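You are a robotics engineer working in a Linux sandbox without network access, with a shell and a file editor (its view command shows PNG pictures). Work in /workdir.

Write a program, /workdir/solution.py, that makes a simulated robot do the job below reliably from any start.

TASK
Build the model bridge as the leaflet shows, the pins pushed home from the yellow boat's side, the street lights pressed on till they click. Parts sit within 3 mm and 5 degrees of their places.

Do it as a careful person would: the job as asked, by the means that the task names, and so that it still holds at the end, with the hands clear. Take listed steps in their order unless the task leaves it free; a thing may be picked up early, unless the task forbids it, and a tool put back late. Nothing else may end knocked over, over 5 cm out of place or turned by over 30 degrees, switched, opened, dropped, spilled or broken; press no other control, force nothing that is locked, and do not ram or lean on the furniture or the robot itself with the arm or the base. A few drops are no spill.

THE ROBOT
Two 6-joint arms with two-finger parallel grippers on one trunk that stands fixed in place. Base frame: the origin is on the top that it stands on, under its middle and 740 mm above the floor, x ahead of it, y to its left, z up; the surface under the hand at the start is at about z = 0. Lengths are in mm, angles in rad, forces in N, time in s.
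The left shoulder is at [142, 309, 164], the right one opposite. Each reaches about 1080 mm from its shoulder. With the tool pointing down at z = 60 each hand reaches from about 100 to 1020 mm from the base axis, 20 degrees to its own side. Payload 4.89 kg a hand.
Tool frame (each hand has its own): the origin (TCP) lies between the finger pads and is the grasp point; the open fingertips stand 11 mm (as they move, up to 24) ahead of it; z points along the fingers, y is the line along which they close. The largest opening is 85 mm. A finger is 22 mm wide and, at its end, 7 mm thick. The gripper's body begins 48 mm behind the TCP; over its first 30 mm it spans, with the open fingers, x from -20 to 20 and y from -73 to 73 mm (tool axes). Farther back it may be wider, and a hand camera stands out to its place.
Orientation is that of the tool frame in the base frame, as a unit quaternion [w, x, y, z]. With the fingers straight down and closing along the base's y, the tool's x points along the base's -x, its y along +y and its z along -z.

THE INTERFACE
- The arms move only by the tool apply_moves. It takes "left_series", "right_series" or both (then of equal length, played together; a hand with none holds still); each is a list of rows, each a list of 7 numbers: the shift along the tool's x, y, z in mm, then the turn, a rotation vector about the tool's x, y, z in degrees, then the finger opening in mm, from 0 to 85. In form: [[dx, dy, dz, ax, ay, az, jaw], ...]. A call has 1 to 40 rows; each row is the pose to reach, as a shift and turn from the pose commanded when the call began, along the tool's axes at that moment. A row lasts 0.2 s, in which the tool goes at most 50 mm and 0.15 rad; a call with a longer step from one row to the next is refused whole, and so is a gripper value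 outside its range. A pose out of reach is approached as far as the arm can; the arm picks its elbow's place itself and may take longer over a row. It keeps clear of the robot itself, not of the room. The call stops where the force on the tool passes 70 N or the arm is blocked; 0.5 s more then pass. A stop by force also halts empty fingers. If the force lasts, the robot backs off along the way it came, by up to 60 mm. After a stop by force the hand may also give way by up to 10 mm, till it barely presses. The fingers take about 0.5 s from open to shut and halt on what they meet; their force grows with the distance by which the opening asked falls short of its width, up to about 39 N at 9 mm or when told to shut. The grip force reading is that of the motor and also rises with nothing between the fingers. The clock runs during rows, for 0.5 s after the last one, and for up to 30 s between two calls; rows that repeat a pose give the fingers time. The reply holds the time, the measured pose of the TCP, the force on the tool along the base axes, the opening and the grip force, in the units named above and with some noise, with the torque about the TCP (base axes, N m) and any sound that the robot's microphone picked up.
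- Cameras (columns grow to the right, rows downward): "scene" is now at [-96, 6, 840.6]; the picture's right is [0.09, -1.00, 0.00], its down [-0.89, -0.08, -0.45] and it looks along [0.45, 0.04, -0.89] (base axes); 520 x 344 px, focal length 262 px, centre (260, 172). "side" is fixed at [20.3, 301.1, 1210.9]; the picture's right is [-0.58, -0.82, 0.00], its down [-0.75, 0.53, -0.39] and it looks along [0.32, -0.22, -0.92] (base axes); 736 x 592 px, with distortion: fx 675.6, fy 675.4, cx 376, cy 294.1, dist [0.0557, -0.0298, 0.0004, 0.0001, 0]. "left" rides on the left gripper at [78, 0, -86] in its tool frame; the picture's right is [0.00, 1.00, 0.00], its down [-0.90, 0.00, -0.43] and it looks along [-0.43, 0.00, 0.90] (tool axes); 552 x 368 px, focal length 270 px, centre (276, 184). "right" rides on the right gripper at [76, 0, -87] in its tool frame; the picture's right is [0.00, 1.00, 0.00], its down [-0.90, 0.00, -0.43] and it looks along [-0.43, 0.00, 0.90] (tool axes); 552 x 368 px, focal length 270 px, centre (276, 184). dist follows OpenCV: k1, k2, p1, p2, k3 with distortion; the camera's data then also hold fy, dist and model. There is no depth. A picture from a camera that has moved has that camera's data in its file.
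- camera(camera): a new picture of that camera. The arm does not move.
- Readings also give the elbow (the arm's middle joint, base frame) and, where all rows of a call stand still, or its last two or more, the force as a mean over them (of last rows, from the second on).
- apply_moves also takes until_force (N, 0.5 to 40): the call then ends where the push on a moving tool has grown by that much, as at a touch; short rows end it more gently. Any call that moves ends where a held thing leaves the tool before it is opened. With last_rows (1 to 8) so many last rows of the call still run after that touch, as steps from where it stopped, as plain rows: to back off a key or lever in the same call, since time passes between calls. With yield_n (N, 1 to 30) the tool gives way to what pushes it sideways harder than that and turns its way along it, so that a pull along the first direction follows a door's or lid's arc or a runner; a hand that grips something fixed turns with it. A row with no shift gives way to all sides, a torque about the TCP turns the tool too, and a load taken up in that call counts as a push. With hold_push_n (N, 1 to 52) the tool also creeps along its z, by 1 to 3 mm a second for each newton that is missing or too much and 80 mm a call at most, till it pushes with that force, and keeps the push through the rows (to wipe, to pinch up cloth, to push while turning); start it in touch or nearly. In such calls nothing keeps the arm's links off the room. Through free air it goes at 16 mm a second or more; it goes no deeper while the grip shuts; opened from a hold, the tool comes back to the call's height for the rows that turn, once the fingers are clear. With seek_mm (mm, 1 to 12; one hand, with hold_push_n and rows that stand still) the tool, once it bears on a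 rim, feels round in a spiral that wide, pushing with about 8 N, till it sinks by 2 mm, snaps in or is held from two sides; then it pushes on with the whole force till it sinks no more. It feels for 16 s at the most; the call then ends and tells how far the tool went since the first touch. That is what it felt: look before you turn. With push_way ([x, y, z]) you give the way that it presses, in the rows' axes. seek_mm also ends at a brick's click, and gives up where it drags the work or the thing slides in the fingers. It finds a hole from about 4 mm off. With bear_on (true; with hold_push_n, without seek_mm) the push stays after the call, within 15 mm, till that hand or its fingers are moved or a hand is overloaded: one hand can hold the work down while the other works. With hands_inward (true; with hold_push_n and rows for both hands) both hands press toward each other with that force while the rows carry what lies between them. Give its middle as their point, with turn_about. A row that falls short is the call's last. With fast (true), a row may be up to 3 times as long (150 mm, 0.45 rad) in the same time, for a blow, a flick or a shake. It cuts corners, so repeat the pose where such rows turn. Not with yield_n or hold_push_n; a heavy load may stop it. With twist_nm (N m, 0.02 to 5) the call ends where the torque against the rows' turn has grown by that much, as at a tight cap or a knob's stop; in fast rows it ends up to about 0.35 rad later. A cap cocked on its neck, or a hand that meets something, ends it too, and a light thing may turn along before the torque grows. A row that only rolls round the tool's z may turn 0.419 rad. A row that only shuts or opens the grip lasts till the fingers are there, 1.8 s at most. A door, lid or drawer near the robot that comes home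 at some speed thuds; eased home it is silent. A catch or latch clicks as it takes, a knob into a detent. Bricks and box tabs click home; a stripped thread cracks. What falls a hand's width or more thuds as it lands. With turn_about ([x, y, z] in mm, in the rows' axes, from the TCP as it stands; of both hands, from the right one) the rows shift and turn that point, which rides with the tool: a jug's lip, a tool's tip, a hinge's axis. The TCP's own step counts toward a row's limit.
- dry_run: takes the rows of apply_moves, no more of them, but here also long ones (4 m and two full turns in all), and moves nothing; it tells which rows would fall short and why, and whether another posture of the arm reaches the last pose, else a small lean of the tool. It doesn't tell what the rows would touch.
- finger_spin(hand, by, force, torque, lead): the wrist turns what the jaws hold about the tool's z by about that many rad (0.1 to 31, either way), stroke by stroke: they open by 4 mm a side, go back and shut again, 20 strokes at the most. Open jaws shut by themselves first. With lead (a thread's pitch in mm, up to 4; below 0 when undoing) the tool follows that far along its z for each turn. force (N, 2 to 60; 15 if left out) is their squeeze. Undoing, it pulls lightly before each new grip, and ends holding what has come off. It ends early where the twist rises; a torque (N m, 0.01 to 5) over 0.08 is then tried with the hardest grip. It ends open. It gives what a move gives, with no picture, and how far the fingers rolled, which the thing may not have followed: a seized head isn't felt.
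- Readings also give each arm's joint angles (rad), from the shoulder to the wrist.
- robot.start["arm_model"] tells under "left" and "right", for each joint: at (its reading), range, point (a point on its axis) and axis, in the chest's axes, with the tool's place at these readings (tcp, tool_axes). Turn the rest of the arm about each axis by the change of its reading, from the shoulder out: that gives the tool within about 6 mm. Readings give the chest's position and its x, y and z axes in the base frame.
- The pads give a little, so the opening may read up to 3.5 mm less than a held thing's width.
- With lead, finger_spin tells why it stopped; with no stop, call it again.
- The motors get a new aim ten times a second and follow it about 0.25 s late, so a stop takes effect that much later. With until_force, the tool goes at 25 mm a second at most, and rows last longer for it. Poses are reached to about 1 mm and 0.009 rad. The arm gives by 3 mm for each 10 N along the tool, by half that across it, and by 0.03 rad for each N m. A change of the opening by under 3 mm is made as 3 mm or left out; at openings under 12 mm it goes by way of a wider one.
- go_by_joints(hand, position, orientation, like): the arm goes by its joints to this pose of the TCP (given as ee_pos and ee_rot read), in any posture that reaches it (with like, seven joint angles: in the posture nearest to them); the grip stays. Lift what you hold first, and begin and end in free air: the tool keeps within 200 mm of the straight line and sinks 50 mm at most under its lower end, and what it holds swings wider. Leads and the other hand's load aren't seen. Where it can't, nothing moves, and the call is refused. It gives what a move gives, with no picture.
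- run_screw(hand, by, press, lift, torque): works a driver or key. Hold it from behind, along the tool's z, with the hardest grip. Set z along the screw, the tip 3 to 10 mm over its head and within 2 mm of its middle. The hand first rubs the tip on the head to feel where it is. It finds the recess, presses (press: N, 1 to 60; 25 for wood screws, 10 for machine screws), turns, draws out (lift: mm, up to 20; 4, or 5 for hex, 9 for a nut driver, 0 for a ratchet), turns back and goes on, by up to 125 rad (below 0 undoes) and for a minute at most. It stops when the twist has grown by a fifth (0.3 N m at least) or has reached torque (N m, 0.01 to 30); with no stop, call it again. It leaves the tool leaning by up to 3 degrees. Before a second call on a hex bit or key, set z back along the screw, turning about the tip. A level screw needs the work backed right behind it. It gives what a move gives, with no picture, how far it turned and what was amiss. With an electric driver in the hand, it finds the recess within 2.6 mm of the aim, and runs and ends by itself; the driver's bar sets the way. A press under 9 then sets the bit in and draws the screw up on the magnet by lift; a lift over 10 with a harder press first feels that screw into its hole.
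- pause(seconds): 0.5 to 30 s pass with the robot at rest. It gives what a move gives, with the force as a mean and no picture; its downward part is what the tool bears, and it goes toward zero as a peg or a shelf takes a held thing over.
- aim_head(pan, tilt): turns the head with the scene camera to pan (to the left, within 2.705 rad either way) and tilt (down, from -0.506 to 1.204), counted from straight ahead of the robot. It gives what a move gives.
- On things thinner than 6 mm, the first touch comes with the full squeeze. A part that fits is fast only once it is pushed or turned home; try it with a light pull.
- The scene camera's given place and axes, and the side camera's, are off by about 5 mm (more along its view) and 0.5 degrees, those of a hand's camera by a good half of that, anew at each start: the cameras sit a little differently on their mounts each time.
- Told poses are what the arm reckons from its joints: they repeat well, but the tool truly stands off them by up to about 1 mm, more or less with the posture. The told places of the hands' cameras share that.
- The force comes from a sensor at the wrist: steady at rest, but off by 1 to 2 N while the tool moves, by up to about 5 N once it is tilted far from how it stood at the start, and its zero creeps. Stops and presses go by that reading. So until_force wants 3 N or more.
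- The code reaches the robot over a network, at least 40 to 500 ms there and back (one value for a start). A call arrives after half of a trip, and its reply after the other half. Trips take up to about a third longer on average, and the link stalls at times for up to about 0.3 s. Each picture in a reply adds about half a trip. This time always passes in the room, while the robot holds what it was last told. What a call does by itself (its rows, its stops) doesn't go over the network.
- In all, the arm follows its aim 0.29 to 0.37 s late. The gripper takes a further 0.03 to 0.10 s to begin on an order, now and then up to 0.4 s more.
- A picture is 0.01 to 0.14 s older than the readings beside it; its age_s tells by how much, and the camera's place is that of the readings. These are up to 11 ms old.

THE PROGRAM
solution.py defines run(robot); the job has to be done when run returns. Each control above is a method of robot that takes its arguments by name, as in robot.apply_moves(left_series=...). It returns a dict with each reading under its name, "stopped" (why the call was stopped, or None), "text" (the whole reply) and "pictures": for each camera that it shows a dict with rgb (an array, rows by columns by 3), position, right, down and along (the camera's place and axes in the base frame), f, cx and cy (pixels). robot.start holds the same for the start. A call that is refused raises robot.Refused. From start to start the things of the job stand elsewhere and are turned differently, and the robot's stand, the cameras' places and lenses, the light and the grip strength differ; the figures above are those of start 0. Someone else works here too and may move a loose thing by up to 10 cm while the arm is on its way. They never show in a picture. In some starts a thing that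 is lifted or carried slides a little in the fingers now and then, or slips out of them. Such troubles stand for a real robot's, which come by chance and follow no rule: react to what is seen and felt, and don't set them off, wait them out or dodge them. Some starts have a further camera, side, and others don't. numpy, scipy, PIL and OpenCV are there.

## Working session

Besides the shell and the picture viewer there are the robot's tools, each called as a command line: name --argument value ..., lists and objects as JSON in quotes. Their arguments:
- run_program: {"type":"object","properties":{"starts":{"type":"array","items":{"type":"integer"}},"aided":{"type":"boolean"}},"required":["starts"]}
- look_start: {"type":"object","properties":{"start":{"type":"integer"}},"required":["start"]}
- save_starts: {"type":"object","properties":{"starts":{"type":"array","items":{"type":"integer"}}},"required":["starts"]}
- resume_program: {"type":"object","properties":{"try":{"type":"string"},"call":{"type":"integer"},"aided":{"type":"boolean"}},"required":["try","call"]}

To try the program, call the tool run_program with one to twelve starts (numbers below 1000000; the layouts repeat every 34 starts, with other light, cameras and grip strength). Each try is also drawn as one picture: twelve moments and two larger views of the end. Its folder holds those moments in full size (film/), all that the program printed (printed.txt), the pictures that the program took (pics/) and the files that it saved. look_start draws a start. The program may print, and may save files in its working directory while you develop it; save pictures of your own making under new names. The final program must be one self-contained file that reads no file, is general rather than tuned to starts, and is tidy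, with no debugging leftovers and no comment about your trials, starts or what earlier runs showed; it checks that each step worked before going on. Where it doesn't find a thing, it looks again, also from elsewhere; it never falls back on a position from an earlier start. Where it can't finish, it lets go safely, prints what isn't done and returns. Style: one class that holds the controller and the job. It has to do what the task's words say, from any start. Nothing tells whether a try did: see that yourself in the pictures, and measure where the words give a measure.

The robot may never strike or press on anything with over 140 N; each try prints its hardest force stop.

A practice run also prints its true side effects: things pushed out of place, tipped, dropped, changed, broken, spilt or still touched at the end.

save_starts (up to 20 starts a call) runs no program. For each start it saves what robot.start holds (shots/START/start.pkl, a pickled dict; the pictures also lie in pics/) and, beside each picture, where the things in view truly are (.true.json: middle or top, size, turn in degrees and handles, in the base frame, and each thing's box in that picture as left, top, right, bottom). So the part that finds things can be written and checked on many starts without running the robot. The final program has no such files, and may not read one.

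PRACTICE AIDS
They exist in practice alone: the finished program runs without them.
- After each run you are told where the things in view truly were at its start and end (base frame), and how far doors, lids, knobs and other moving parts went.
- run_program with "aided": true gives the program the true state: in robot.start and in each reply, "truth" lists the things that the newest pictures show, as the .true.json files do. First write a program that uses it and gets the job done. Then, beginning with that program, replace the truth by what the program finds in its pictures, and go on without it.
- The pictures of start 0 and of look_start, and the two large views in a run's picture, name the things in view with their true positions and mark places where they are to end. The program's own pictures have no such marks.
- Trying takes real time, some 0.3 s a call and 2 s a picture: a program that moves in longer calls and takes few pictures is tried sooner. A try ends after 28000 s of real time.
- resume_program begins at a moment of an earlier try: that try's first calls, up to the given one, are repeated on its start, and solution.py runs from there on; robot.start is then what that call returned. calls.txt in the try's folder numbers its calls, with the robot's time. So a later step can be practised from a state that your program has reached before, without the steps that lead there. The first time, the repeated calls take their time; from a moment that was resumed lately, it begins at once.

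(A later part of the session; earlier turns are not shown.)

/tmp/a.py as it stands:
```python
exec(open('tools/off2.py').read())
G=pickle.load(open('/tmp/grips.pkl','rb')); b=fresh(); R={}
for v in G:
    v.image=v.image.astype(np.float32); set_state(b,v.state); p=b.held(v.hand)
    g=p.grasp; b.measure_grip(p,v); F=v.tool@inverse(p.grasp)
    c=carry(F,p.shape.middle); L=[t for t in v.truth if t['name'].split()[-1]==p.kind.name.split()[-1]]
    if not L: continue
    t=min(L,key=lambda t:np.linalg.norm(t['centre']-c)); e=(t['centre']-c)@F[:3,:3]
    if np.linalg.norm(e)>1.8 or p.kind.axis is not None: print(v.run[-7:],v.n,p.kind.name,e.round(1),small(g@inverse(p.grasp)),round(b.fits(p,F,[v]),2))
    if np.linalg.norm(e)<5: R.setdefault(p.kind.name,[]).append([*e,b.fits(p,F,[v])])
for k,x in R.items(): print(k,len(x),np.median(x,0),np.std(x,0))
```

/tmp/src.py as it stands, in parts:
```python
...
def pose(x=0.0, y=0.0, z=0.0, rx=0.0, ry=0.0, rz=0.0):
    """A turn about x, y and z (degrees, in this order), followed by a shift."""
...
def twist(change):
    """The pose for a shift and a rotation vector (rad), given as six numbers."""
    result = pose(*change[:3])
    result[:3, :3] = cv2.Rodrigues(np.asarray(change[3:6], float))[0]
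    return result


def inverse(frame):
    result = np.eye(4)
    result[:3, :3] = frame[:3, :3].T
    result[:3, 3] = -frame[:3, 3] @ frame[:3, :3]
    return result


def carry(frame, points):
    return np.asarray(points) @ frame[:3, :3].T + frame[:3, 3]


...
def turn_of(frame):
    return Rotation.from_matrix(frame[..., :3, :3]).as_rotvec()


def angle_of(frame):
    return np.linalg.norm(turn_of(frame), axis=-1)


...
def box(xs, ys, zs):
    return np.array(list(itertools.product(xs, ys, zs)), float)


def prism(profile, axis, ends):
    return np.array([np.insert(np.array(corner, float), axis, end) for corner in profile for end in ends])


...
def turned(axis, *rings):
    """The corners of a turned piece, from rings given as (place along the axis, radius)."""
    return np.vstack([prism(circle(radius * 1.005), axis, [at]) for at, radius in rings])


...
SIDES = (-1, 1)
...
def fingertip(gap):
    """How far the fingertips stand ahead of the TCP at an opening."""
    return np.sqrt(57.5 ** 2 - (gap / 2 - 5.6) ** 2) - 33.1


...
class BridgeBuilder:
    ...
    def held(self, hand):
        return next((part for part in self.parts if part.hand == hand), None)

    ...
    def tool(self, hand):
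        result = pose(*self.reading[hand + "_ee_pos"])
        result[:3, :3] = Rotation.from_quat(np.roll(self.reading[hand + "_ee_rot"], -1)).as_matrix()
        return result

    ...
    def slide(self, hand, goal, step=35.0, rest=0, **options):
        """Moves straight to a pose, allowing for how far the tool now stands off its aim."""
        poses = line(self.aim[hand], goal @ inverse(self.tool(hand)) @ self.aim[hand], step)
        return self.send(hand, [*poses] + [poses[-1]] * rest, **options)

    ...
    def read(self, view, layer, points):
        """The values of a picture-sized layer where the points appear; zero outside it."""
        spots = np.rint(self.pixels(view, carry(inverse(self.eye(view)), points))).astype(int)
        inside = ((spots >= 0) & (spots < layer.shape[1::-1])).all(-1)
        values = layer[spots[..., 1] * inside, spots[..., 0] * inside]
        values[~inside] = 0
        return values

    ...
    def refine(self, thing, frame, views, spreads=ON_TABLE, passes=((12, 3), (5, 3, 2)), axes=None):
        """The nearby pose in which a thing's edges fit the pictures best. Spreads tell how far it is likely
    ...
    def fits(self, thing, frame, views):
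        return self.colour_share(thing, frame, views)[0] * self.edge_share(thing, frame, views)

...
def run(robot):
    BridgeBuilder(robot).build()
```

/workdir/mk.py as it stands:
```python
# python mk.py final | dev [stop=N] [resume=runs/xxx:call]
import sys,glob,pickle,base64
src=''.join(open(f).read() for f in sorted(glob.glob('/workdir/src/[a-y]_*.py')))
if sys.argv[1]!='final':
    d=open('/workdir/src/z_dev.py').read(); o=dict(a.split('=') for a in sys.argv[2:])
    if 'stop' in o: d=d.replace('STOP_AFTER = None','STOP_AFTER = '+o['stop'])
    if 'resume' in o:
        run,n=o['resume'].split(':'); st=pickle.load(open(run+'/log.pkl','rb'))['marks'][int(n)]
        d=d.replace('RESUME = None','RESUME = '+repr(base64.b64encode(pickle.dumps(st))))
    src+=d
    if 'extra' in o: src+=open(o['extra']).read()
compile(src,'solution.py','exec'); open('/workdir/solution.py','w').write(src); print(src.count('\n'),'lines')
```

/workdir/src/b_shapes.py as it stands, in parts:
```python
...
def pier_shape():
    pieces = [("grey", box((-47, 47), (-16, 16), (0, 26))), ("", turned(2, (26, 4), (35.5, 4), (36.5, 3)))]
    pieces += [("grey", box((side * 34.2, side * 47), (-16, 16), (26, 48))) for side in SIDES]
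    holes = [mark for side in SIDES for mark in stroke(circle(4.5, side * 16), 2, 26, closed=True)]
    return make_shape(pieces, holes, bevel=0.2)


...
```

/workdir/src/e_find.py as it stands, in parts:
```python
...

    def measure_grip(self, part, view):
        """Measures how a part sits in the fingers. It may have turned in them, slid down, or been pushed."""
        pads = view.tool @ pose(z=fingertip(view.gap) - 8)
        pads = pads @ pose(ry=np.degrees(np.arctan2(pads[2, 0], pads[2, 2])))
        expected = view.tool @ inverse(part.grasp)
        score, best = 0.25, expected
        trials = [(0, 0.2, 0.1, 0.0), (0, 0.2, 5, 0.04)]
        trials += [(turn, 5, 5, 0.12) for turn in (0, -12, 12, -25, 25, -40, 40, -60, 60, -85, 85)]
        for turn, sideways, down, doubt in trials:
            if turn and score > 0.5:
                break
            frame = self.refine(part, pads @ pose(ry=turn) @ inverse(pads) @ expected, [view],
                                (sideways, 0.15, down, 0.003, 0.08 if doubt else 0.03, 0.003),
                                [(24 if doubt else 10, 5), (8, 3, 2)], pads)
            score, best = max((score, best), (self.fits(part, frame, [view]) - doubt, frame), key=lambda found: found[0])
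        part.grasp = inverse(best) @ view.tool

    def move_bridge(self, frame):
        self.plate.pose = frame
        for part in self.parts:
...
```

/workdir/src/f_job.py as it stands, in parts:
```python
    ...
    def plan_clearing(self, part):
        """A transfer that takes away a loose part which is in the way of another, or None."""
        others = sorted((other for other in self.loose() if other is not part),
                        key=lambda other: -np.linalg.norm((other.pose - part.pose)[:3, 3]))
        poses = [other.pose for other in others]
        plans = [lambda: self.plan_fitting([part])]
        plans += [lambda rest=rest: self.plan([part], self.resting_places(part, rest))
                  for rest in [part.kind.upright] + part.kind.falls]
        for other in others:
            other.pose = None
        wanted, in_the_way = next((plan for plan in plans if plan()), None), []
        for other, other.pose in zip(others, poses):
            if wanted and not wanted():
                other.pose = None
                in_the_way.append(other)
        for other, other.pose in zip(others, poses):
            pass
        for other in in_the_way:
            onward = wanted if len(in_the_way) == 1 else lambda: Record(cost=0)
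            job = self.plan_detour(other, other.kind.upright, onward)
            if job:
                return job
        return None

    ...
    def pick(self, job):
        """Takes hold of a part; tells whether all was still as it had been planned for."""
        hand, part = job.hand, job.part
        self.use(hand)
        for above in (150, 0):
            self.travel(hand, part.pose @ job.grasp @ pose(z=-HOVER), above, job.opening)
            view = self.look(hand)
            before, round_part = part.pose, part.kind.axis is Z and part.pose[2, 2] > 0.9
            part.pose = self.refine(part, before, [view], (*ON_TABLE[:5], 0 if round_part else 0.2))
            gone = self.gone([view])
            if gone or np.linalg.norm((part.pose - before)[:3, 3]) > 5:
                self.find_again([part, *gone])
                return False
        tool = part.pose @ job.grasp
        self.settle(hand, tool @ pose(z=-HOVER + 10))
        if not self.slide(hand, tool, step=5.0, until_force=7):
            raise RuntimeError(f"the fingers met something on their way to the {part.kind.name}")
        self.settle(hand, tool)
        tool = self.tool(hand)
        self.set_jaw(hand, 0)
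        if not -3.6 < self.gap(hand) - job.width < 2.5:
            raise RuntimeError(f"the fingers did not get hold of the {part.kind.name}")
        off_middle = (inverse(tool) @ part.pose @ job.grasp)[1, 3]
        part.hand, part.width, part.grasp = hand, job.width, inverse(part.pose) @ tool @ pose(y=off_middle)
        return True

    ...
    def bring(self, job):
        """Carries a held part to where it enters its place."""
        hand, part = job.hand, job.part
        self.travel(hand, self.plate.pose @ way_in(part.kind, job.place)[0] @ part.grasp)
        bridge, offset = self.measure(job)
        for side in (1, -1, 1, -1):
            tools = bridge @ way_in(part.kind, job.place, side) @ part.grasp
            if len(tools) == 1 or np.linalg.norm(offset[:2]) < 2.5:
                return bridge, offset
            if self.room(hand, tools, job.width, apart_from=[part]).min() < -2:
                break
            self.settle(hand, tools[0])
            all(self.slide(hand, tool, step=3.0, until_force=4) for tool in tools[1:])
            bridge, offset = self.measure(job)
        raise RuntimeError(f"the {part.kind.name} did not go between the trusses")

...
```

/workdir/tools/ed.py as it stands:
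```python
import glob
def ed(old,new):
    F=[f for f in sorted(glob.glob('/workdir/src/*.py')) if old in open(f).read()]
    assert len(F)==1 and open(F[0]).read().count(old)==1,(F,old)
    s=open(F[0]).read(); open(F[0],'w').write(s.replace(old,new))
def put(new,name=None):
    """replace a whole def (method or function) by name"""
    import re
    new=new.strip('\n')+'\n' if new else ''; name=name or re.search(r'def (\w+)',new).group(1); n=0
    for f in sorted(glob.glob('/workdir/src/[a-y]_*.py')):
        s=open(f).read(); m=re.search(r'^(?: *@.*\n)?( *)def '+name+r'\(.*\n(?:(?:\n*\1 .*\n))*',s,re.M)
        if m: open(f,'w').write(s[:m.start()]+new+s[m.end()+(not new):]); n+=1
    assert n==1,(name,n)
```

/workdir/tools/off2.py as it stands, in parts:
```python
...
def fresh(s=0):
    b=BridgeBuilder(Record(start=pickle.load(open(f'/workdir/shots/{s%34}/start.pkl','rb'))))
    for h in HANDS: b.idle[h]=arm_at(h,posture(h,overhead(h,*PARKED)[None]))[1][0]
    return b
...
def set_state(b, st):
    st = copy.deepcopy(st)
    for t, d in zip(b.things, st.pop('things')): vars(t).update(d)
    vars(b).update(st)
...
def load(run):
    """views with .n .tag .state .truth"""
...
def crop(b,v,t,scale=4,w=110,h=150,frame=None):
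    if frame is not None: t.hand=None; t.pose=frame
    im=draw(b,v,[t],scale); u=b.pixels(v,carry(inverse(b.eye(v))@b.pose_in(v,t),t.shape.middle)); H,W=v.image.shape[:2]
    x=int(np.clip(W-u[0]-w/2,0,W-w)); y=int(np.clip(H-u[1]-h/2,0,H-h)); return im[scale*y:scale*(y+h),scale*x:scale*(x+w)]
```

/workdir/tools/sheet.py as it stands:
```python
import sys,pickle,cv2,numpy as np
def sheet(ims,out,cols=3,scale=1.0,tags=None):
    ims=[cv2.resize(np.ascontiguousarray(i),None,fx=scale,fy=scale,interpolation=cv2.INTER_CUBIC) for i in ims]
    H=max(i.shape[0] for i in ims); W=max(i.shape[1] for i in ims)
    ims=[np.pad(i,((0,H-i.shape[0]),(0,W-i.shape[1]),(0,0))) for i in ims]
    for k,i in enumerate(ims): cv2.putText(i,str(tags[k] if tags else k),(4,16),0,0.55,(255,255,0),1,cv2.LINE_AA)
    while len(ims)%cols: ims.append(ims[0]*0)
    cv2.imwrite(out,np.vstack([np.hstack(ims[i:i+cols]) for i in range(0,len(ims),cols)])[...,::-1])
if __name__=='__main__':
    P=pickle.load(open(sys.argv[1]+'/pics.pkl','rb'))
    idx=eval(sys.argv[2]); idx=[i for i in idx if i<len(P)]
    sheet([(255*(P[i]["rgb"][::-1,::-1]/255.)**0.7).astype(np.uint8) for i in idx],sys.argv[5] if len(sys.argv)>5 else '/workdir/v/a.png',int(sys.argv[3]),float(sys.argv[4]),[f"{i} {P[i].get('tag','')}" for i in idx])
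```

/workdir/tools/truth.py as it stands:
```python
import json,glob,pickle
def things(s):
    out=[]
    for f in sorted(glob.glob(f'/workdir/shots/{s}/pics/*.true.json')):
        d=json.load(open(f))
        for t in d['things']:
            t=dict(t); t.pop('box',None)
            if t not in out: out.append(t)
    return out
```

View /tmp/o.png

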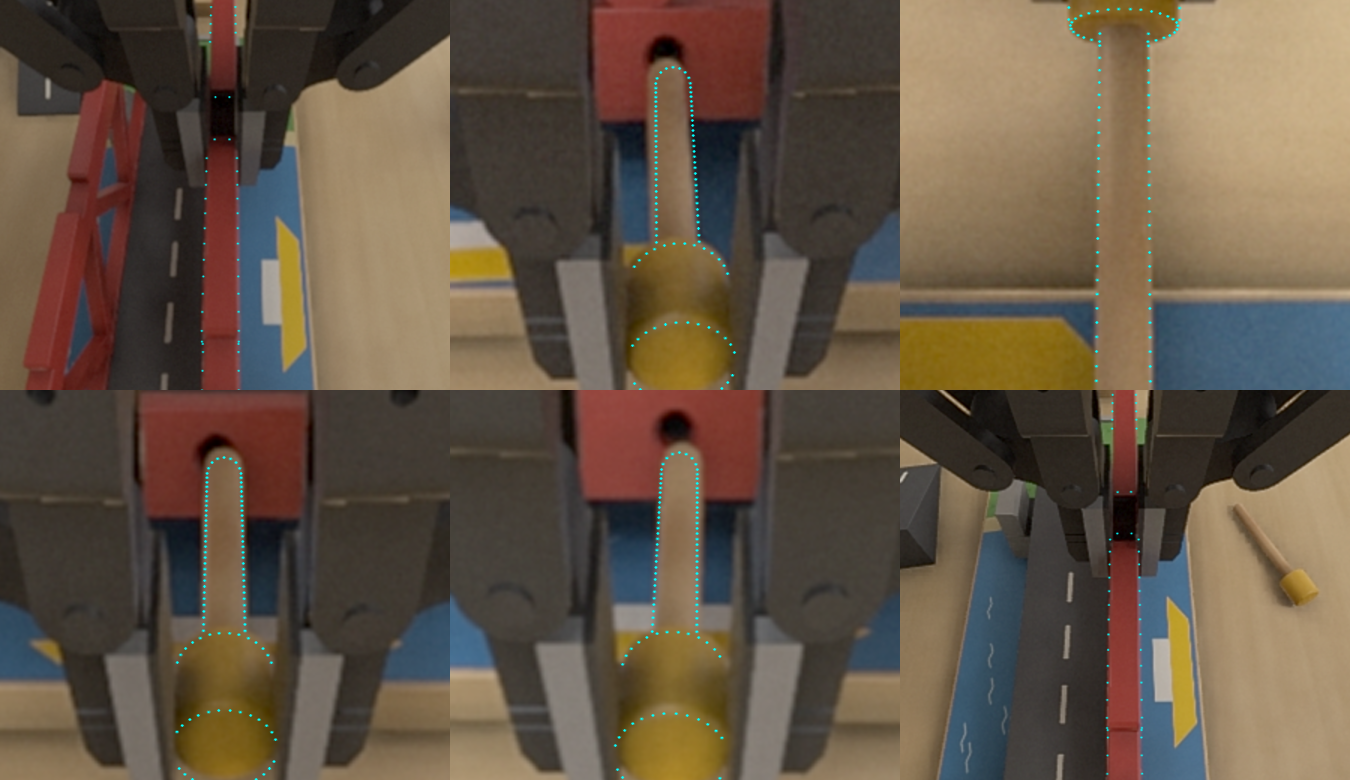

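```bash
cd /workdir && export OMP_NUM_THREADS=1 && cat > /tmp/b.py <<'E'
exec(open('tools/off2.py').read())
G=pickle.load(open('/tmp/grips.pkl','rb')); b=fresh(); R={}
S={'prior':None,'a':(.2,.15,.1,.003,.03,.003),'b':(.5,.15,.15,.003,.005,.003),'c':(.3,.1,.1,.002,.003,.002),'d':(.7,.15,.2,.003,.01,.003),'e':(.3,.15,.1,.003,.008,.003)}
for v in G:
    v.image=v.image.astype(np.float32); set_state(b,v.state); p=b.held(v.hand)
    pads = v.tool @ pose(z=fingertip(v.gap) - 8)
    pads = pads @ pose(ry=np.degrees(np.arctan2(pads[2, 0], pads[2, 2])))
    E=v.tool@inverse(p.grasp); c=carry(E,p.shape.middle); L=[t for t in v.truth if t['name'].split()[-1]==p.kind.name.split()[-1]]
    if not L: continue
    t=min(L,key=lambda t:np.linalg.norm(t['centre']-c))
    if np.linalg.norm(t['centre']-c)>2.8: print(v.run[-7:],v.n,p.kind.name,((t['centre']-c)@E[:3,:3]).round(1),t.get('tilt')); continue
    for k,sp in S.items():
        F=E if sp is None else b.refine(p,E,[v],sp,[(6,3),(3,2)],pads)
        R.setdefault((p.kind.name,k),[]).append([*((t['centre']-carry(F,p.shape.middle))@F[:3,:3]),np.degrees(angle_of(inverse(E)@F)),b.fits(p,F,[v])])
for k,x in sorted(R.items()): print(k,len(x),np.sqrt(np.mean(np.square(x),0)).round(2),np.min(x,0)[-1].round(2))
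E
timeout 500 python /tmp/b.py | sed -E 's/  +/ /g; s/\[ /[/g; s/ \]/]/g'
```

```text
_start1 494 pin [-3.4 0.4 7.7] 13
_start1 536 pin [-3.9 -0.2 -16.3] 32
start17 746 street light [-59.8 41.9 -68.1] 91
_start2 452 pin [-1.8 -0.1 -12.2] 21
start31 107 pier [0.1 0.1 -4.2] 0
start31 191 truss [-0.3 -0.2 -3.5] 0
('brace', 'a') 11 [0.52 0.62 0.52 0.74 0.77] 0.64
('brace', 'b') 11 [0.48 0.62 0.55 0.26 0.75] 0.63
('brace', 'c') 11 [0.53 0.6 0.53 0.11 0.74] 0.62
('brace', 'd') 11 [0.55 0.62 0.55 0.62 0.76] 0.64
('brace', 'e') 11 [0.56 0.62 0.54 0.49 0.76] 0.64
('brace', 'prior') 11 [0.59 0.54 0.53 0. 0.69] 0.51
('deck', 'a') 6 [0.25 1.43 0.38 0.24 0.72] 0.66
('deck', 'b') 6 [0.25 0.79 0.35 0.13 0.76] 0.71
('deck', 'c') 6 [0.25 1.22 0.37 0.13 0.74] 0.67
('deck', 'd') 6 [0.25 0.65 0.32 0.14 0.76] 0.71
('deck', 'e') 6 [0.25 1.28 0.37 0.19 0.74] 0.66
('deck', 'prior') 6 [0.28 1.45 0.39 0. 0.69] 0.54
('pier', 'a') 13 [0.63 0.48 0.31 1.21 0.57] 0.46
('pier', 'b') 13 [0.43 0.48 0.32 0.26 0.55] 0.42
('pier', 'c') 13 [0.42 0.48 0.31 0.14 0.55] 0.42
('pier', 'd') 13 [0.49 0.48 0.31 0.75 0.56] 0.43
('pier', 'e') 13 [0.44 0.48 0.31 0.42 0.55] 0.43
('pier', 'prior') 13 [0.58 0.55 0.31 0. 0.51] 0.35
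('pin', 'a') 19 [0.96 0.42 0.79 1.24 0.6] 0.46
('pin', 'b') 19 [0.84 0.44 0.39 0.33 0.61] 0.5
('pin', 'c') 19 [0.9 0.48 0.4 0.15 0.55] 0.4
('pin', 'd') 19 [0.84 0.42 0.51 0.79 0.64] 0.5
('pin', 'e') 19 [0.88 0.43 0.52 0.83 0.61] 0.49
('pin', 'prior') 19 [0.98 0.56 0.44 0. 0.46] 0.25
('ramp', 'a') 9 [0.29 0.33 0.48 0.73 0.76] 0.63
('ramp', 'b') 9 [0.29 0.42 0.36 0.19 0.77] 0.71
('ramp', 'c') 9 [0.29 0.42 0.41 0.12 0.77] 0.67
('ramp', 'd') 9 [0.29 0.39 0.36 0.33 0.78] 0.73
('ramp', 'e') 9 [0.29 0.4 0.4 0.32 0.77] 0.66
('ramp', 'prior') 9 [0.38 0.34 0.45 0. 0.68] 0.44
('street light', 'a') 2 [0.73 0.34 0.39 0.6 0.64] 0.55
('street light', 'b') 2 [0.76 0.29 0.41 0.25 0.64] 0.56
('street light', 'c') 2 [0.76 0.29 0.38 0.25 0.64] 0.55
('street light', 'd') 2 [0.75 0.27 0.45 0.29 0.64] 0.56
('street light', 'e') 2 [0.74 0.29 0.39 0.46 0.64] 0.55
('street light', 'prior') 2 [0.73 0.64 0.37 0. 0.39] 0.15
('truss', 'a') 10 [0.33 1.64 0.55 1.28 0.67] 0.58
('truss', 'b') 10 [0.32 0.99 0.53 0.21 0.68] 0.62
('truss', 'c') 10 [0.32 1.04 0.54 0.17 0.67] 0.58
('truss', 'd') 10 [0.33 1. 0.53 0.34 0.68] 0.61
('truss', 'e') 10 [0.33 1.12 0.54 0.28 0.67] 0.61
('truss', 'prior') 10 [0.39 1.09 0.55 0. 0.6] 0.35
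```

```bash
cd /workdir && export OMP_NUM_THREADS=1 && cat > /tmp/c.py <<'E'
exec(open('tools/off2.py').read())
G=pickle.load(open('/tmp/grips.pkl','rb')); b=fresh(); R={}
ims=[]
for v in G:
    v.image=v.image.astype(np.float32); set_state(b,v.state); p=b.held(v.hand)
    if p.kind.name=='pier' and len(ims)<2 and v.run[-2:] in ('t1','t3') and v.n<100: ims.append(crop(b,v,p,3,170,250))
cv2.imwrite('/tmp/o.png',np.hstack(ims)[...,::-1])
E
timeout 500 python /tmp/c.py
```

```text
(no output)
```

View /tmp/o.png

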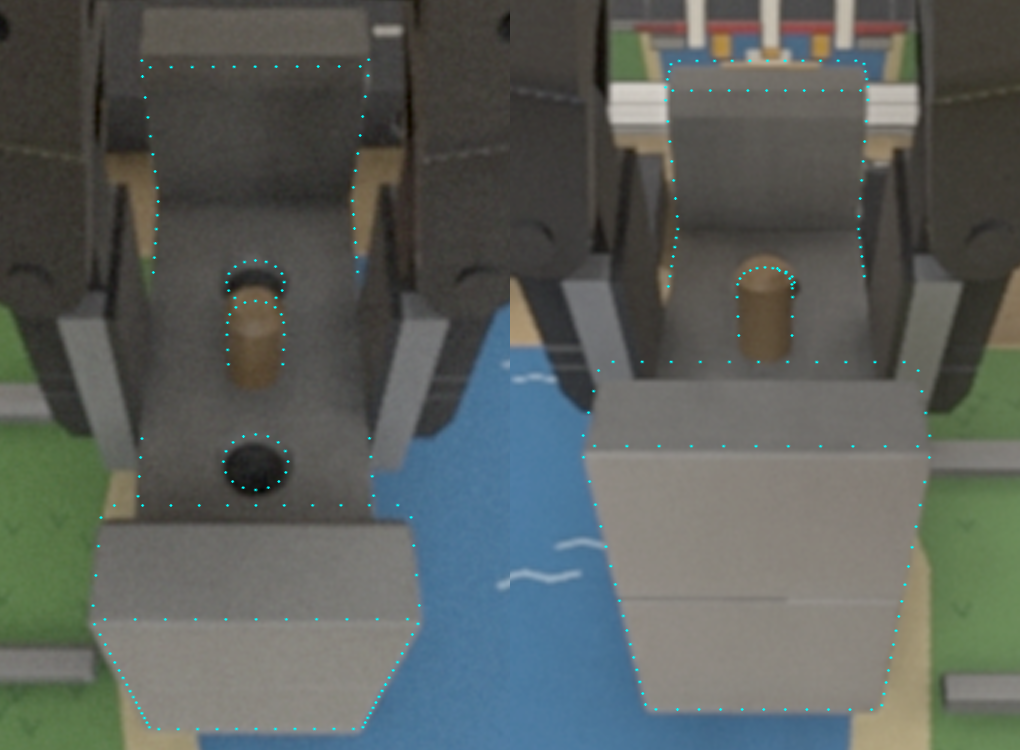

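```bash
cd /workdir && export OMP_NUM_THREADS=1 && cat > /tmp/e.py <<'E'
exec(open('tools/ed.py').read())
ed('''("", turned(2, (26, 4), (35.5, 4), (36.5, 3)))]
    pieces += [("grey", box((side * 34.2, side * 47), (-16, 16), (26, 48))) for side in SIDES]''',
'''("", turned(2, (26, 4), (36, 4), (38, 2.8)))]
    cheek = np.array([(34.2, 26), (47, 26), (47, 48), (36.2, 48), (34.2, 44)])
    pieces += [("grey", prism(cheek * (side, 1), 1, (-16, 16))) for side in SIDES]''')
put('''
    def measure_grip(self, part, view):
        """Measures how a part sits in the fingers. It may have slid down, turned in them, or been pushed; the
        less likely that is, the better the picture has to bear it out."""
        pads = view.tool @ pose(z=fingertip(view.gap) - 8)
        pads = pads @ pose(ry=np.degrees(np.arctan2(pads[2, 0], pads[2, 2])))
        expected = inverse(pads) @ view.tool @ inverse(part.grasp)
        score, best = 0.25, pads @ expected
        trials = [(pose(z=-down), 0.6, 0.15 + down / 12, 0.006, down / 160) for down in (0, 4, 8)]
        trials.append((pose(), 0.6, 0.15, 0.08, 0.08))
        trials += [(pose(ry=turn), 5, 5, 0.08, 0.13) for turn in (0, -12, 12, -25, 25, -40, 40, -60, 60, -85, 85)]
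        for start, sideways, down, turning, doubt in trials:
            if start[0, 2] and score > 0.5:
                break
            frame = self.refine(part, pads @ start @ expected, [view], (sideways, 0.15, down, 0.003, turning, 0.003),
                                [(24, 5), (8, 3, 2)] if turning > 0.01 else [(7, 3), (3, 2)], pads)
            score, best = max((score, best), (self.fits(part, frame, [view]) - doubt, frame), key=lambda found: found[0])
        part.grasp = inverse(best) @ view.tool
''')
ed('''        off_middle = (inverse(tool) @ part.pose @ job.grasp)[1, 3]
        part.hand, part.width, part.grasp = hand, job.width, inverse(part.pose) @ tool @ pose(y=off_middle)
''','''        error = inverse(part.pose @ job.grasp) @ tool
        part.hand, part.width = hand, job.width
        part.grasp = job.grasp @ twist([error[0, 3], 0, error[2, 3], 0, turn_of(error)[1], 0])
''')
ed('''        for other, other.pose in zip(others, poses):
            if wanted and not wanted():
                other.pose = None
                in_the_way.append(other)
        for other, other.pose in zip(others, poses):
            pass
        for other in in_the_way:
''','''        for other, frame in zip(others, poses):
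            other.pose = frame
            if wanted and not wanted():
                other.pose = None
                in_the_way.append(other)
        for other, frame in zip(others, poses):
            other.pose = frame
        for other in in_the_way:
''')
ed('''            all(self.slide(hand, tool, step=3.0, until_force=4) for tool in tools[1:])
''','''            for tool in tools[1:]:
                if not self.slide(hand, tool, step=3.0, until_force=4):
                    break
''')
E
python /tmp/e.py && timeout 500 python /tmp/a.py | sed -E 's/  +/ /g; s/\[ /[/g; s/ \]/]/g' | tail -36; python mk.py dev
```

```text
_start1 233 truss [0.2 1.8 0.8] [0.1 -0. 0.][-0.17 0.03 0.08] 0.62
_start1 271 pin [-0.6 0.1 -0.4] [1.8 0.5 0.3][-0.1 -0.61 0.61] 0.71
_start1 315 pin [-0.8 0.7 -0.1] [2. 0.3 0.3][0.01 -0.38 0.21] 0.64
_start1 403 pin [-0.1 0.4 -0.1] [-0.3 0.1 0.][0. -0.23 0.05] 0.62
_start1 494 pin [-1.3 0.5 1.9] [-1.6 -0.1 2.4][0.05 -7.85 0.01] 0.57
_start1 536 pin [-0.9 0.6 -2.7] [-0.7 -0.5 -5.5][-0.09 18.8 -0.49] 0.7
_start1 573 pin [-0.7 0.1 -0.2] [1.1 -0.2 0.4][0.09 -1.52 -0.22] 0.69
start17 197 truss [0.6 1.5 -0.7] [0.1 0.2 -0.][-0.04 0.07 -0.06] 0.71
start17 257 pin [-0.8 -0.3 0.9] [0.4 -0.5 -0.1][-0.03 0.1 -0.38] 0.68
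start17 350 pin [0. -0.1 -0.6] [-0.2 -0. 0.2][0. -0.54 -0.05] 0.72
start17 433 pin [-0.7 -0.2 -0.2] [0.3 0.2 0.1][0. -0.14 0.19] 0.59
start17 466 pin [-1.5 -0.1 0.4] [0.8 0.4 0.][0.02 -0. 0.5] 0.5
start17 489 pin [-1. 1. -0.2] [0.5 -0.1 -0.][-0. 0.02 -0.02] 0.57
start17 677 street light [-1. 0.4 -0.6] [0.1 0. 0.1][-0.1 0.12 0.] 0.72
start17 746 street light [-59.9 41.9 -68.2] [0. -0. 0.1][0.04 -0.01 0.] 0.72
_start2 287 pin [-0.5 0.9 -0.1] [0.6 0.1 0.2][0. -0.59 0.07] 0.73
_start2 316 pin [0.2 0.2 -0.5] [1.8 -0.1 0.3][-0. -0.6 -0.03] 0.57
_start2 413 pin [-0.2 -0. -0.4] [0.5 -0.2 0.4][0.01 -1.09 -0.16] 0.6
_start2 452 pin [-13.1 0.2 15.8] [4.4 -0.3 -16.5][0.01 37.65 0.06] 0.59
_start2 486 pin [-2. 0.2 0.3] [-0.3 -0.1 0.2][-0. -0.64 -0.05] 0.8
_start3 207 pin [-0.1 0.5 0.1] [0.9 -0.4 0.1][-0.02 -0.22 -0.34] 0.55
_start3 291 pin [-0.3 0.2 0.2] [1.6 -0.2 0.3][-0.01 -0.6 -0.13] 0.66
_start3 373 pin [-1.6 0.2 0.1] [0.7 -0. 0.2][-0. -0.48 -0.02] 0.61
_start3 752 street light [0.4 -0.1 0.] [0.1 0.7 0.1][-0.23 0.2 0.] 0.56
start31 278 pin [-1.1 -0.4 -0.3] [1.1 -0. 0.2][-0. -0.38 -0.05] 0.6
start31 339 pin [0.3 0.1 -0.4] [1. 0. 0.2][-0. -0.37 0.01] 0.51
start31 380 pin [-0. 0.5 -0.3] [0.2 -0.5 0.2][-0.03 -0.52 -0.4] 0.61
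pier 14 [-0.09 0.09 0.02 0.63] [0.38 0.47 0.31 0.07]
deck 6 [-0.08 0.39 -0.19 0.74] [0.23 0.68 0.3 0.04]
truss 11 [-0.23 0.27 0.37 0.66] [0.31 0.73 0.52 0.05]
pin 21 [-0.67 0.19 -0.19 0.61] [0.6 0.36 0.78 0.07]
brace 11 [-0.05 -0.16 0.33 0.76] [0.45 0.52 0.34 0.07]
ramp 9 [-0.1 0.09 -0.21 0.78] [0.27 0.4 0.33 0.04]
street light 2 [-0.3 0.16 -0.27 0.64] [0.69 0.24 0.31 0.08]
1719 lines
```

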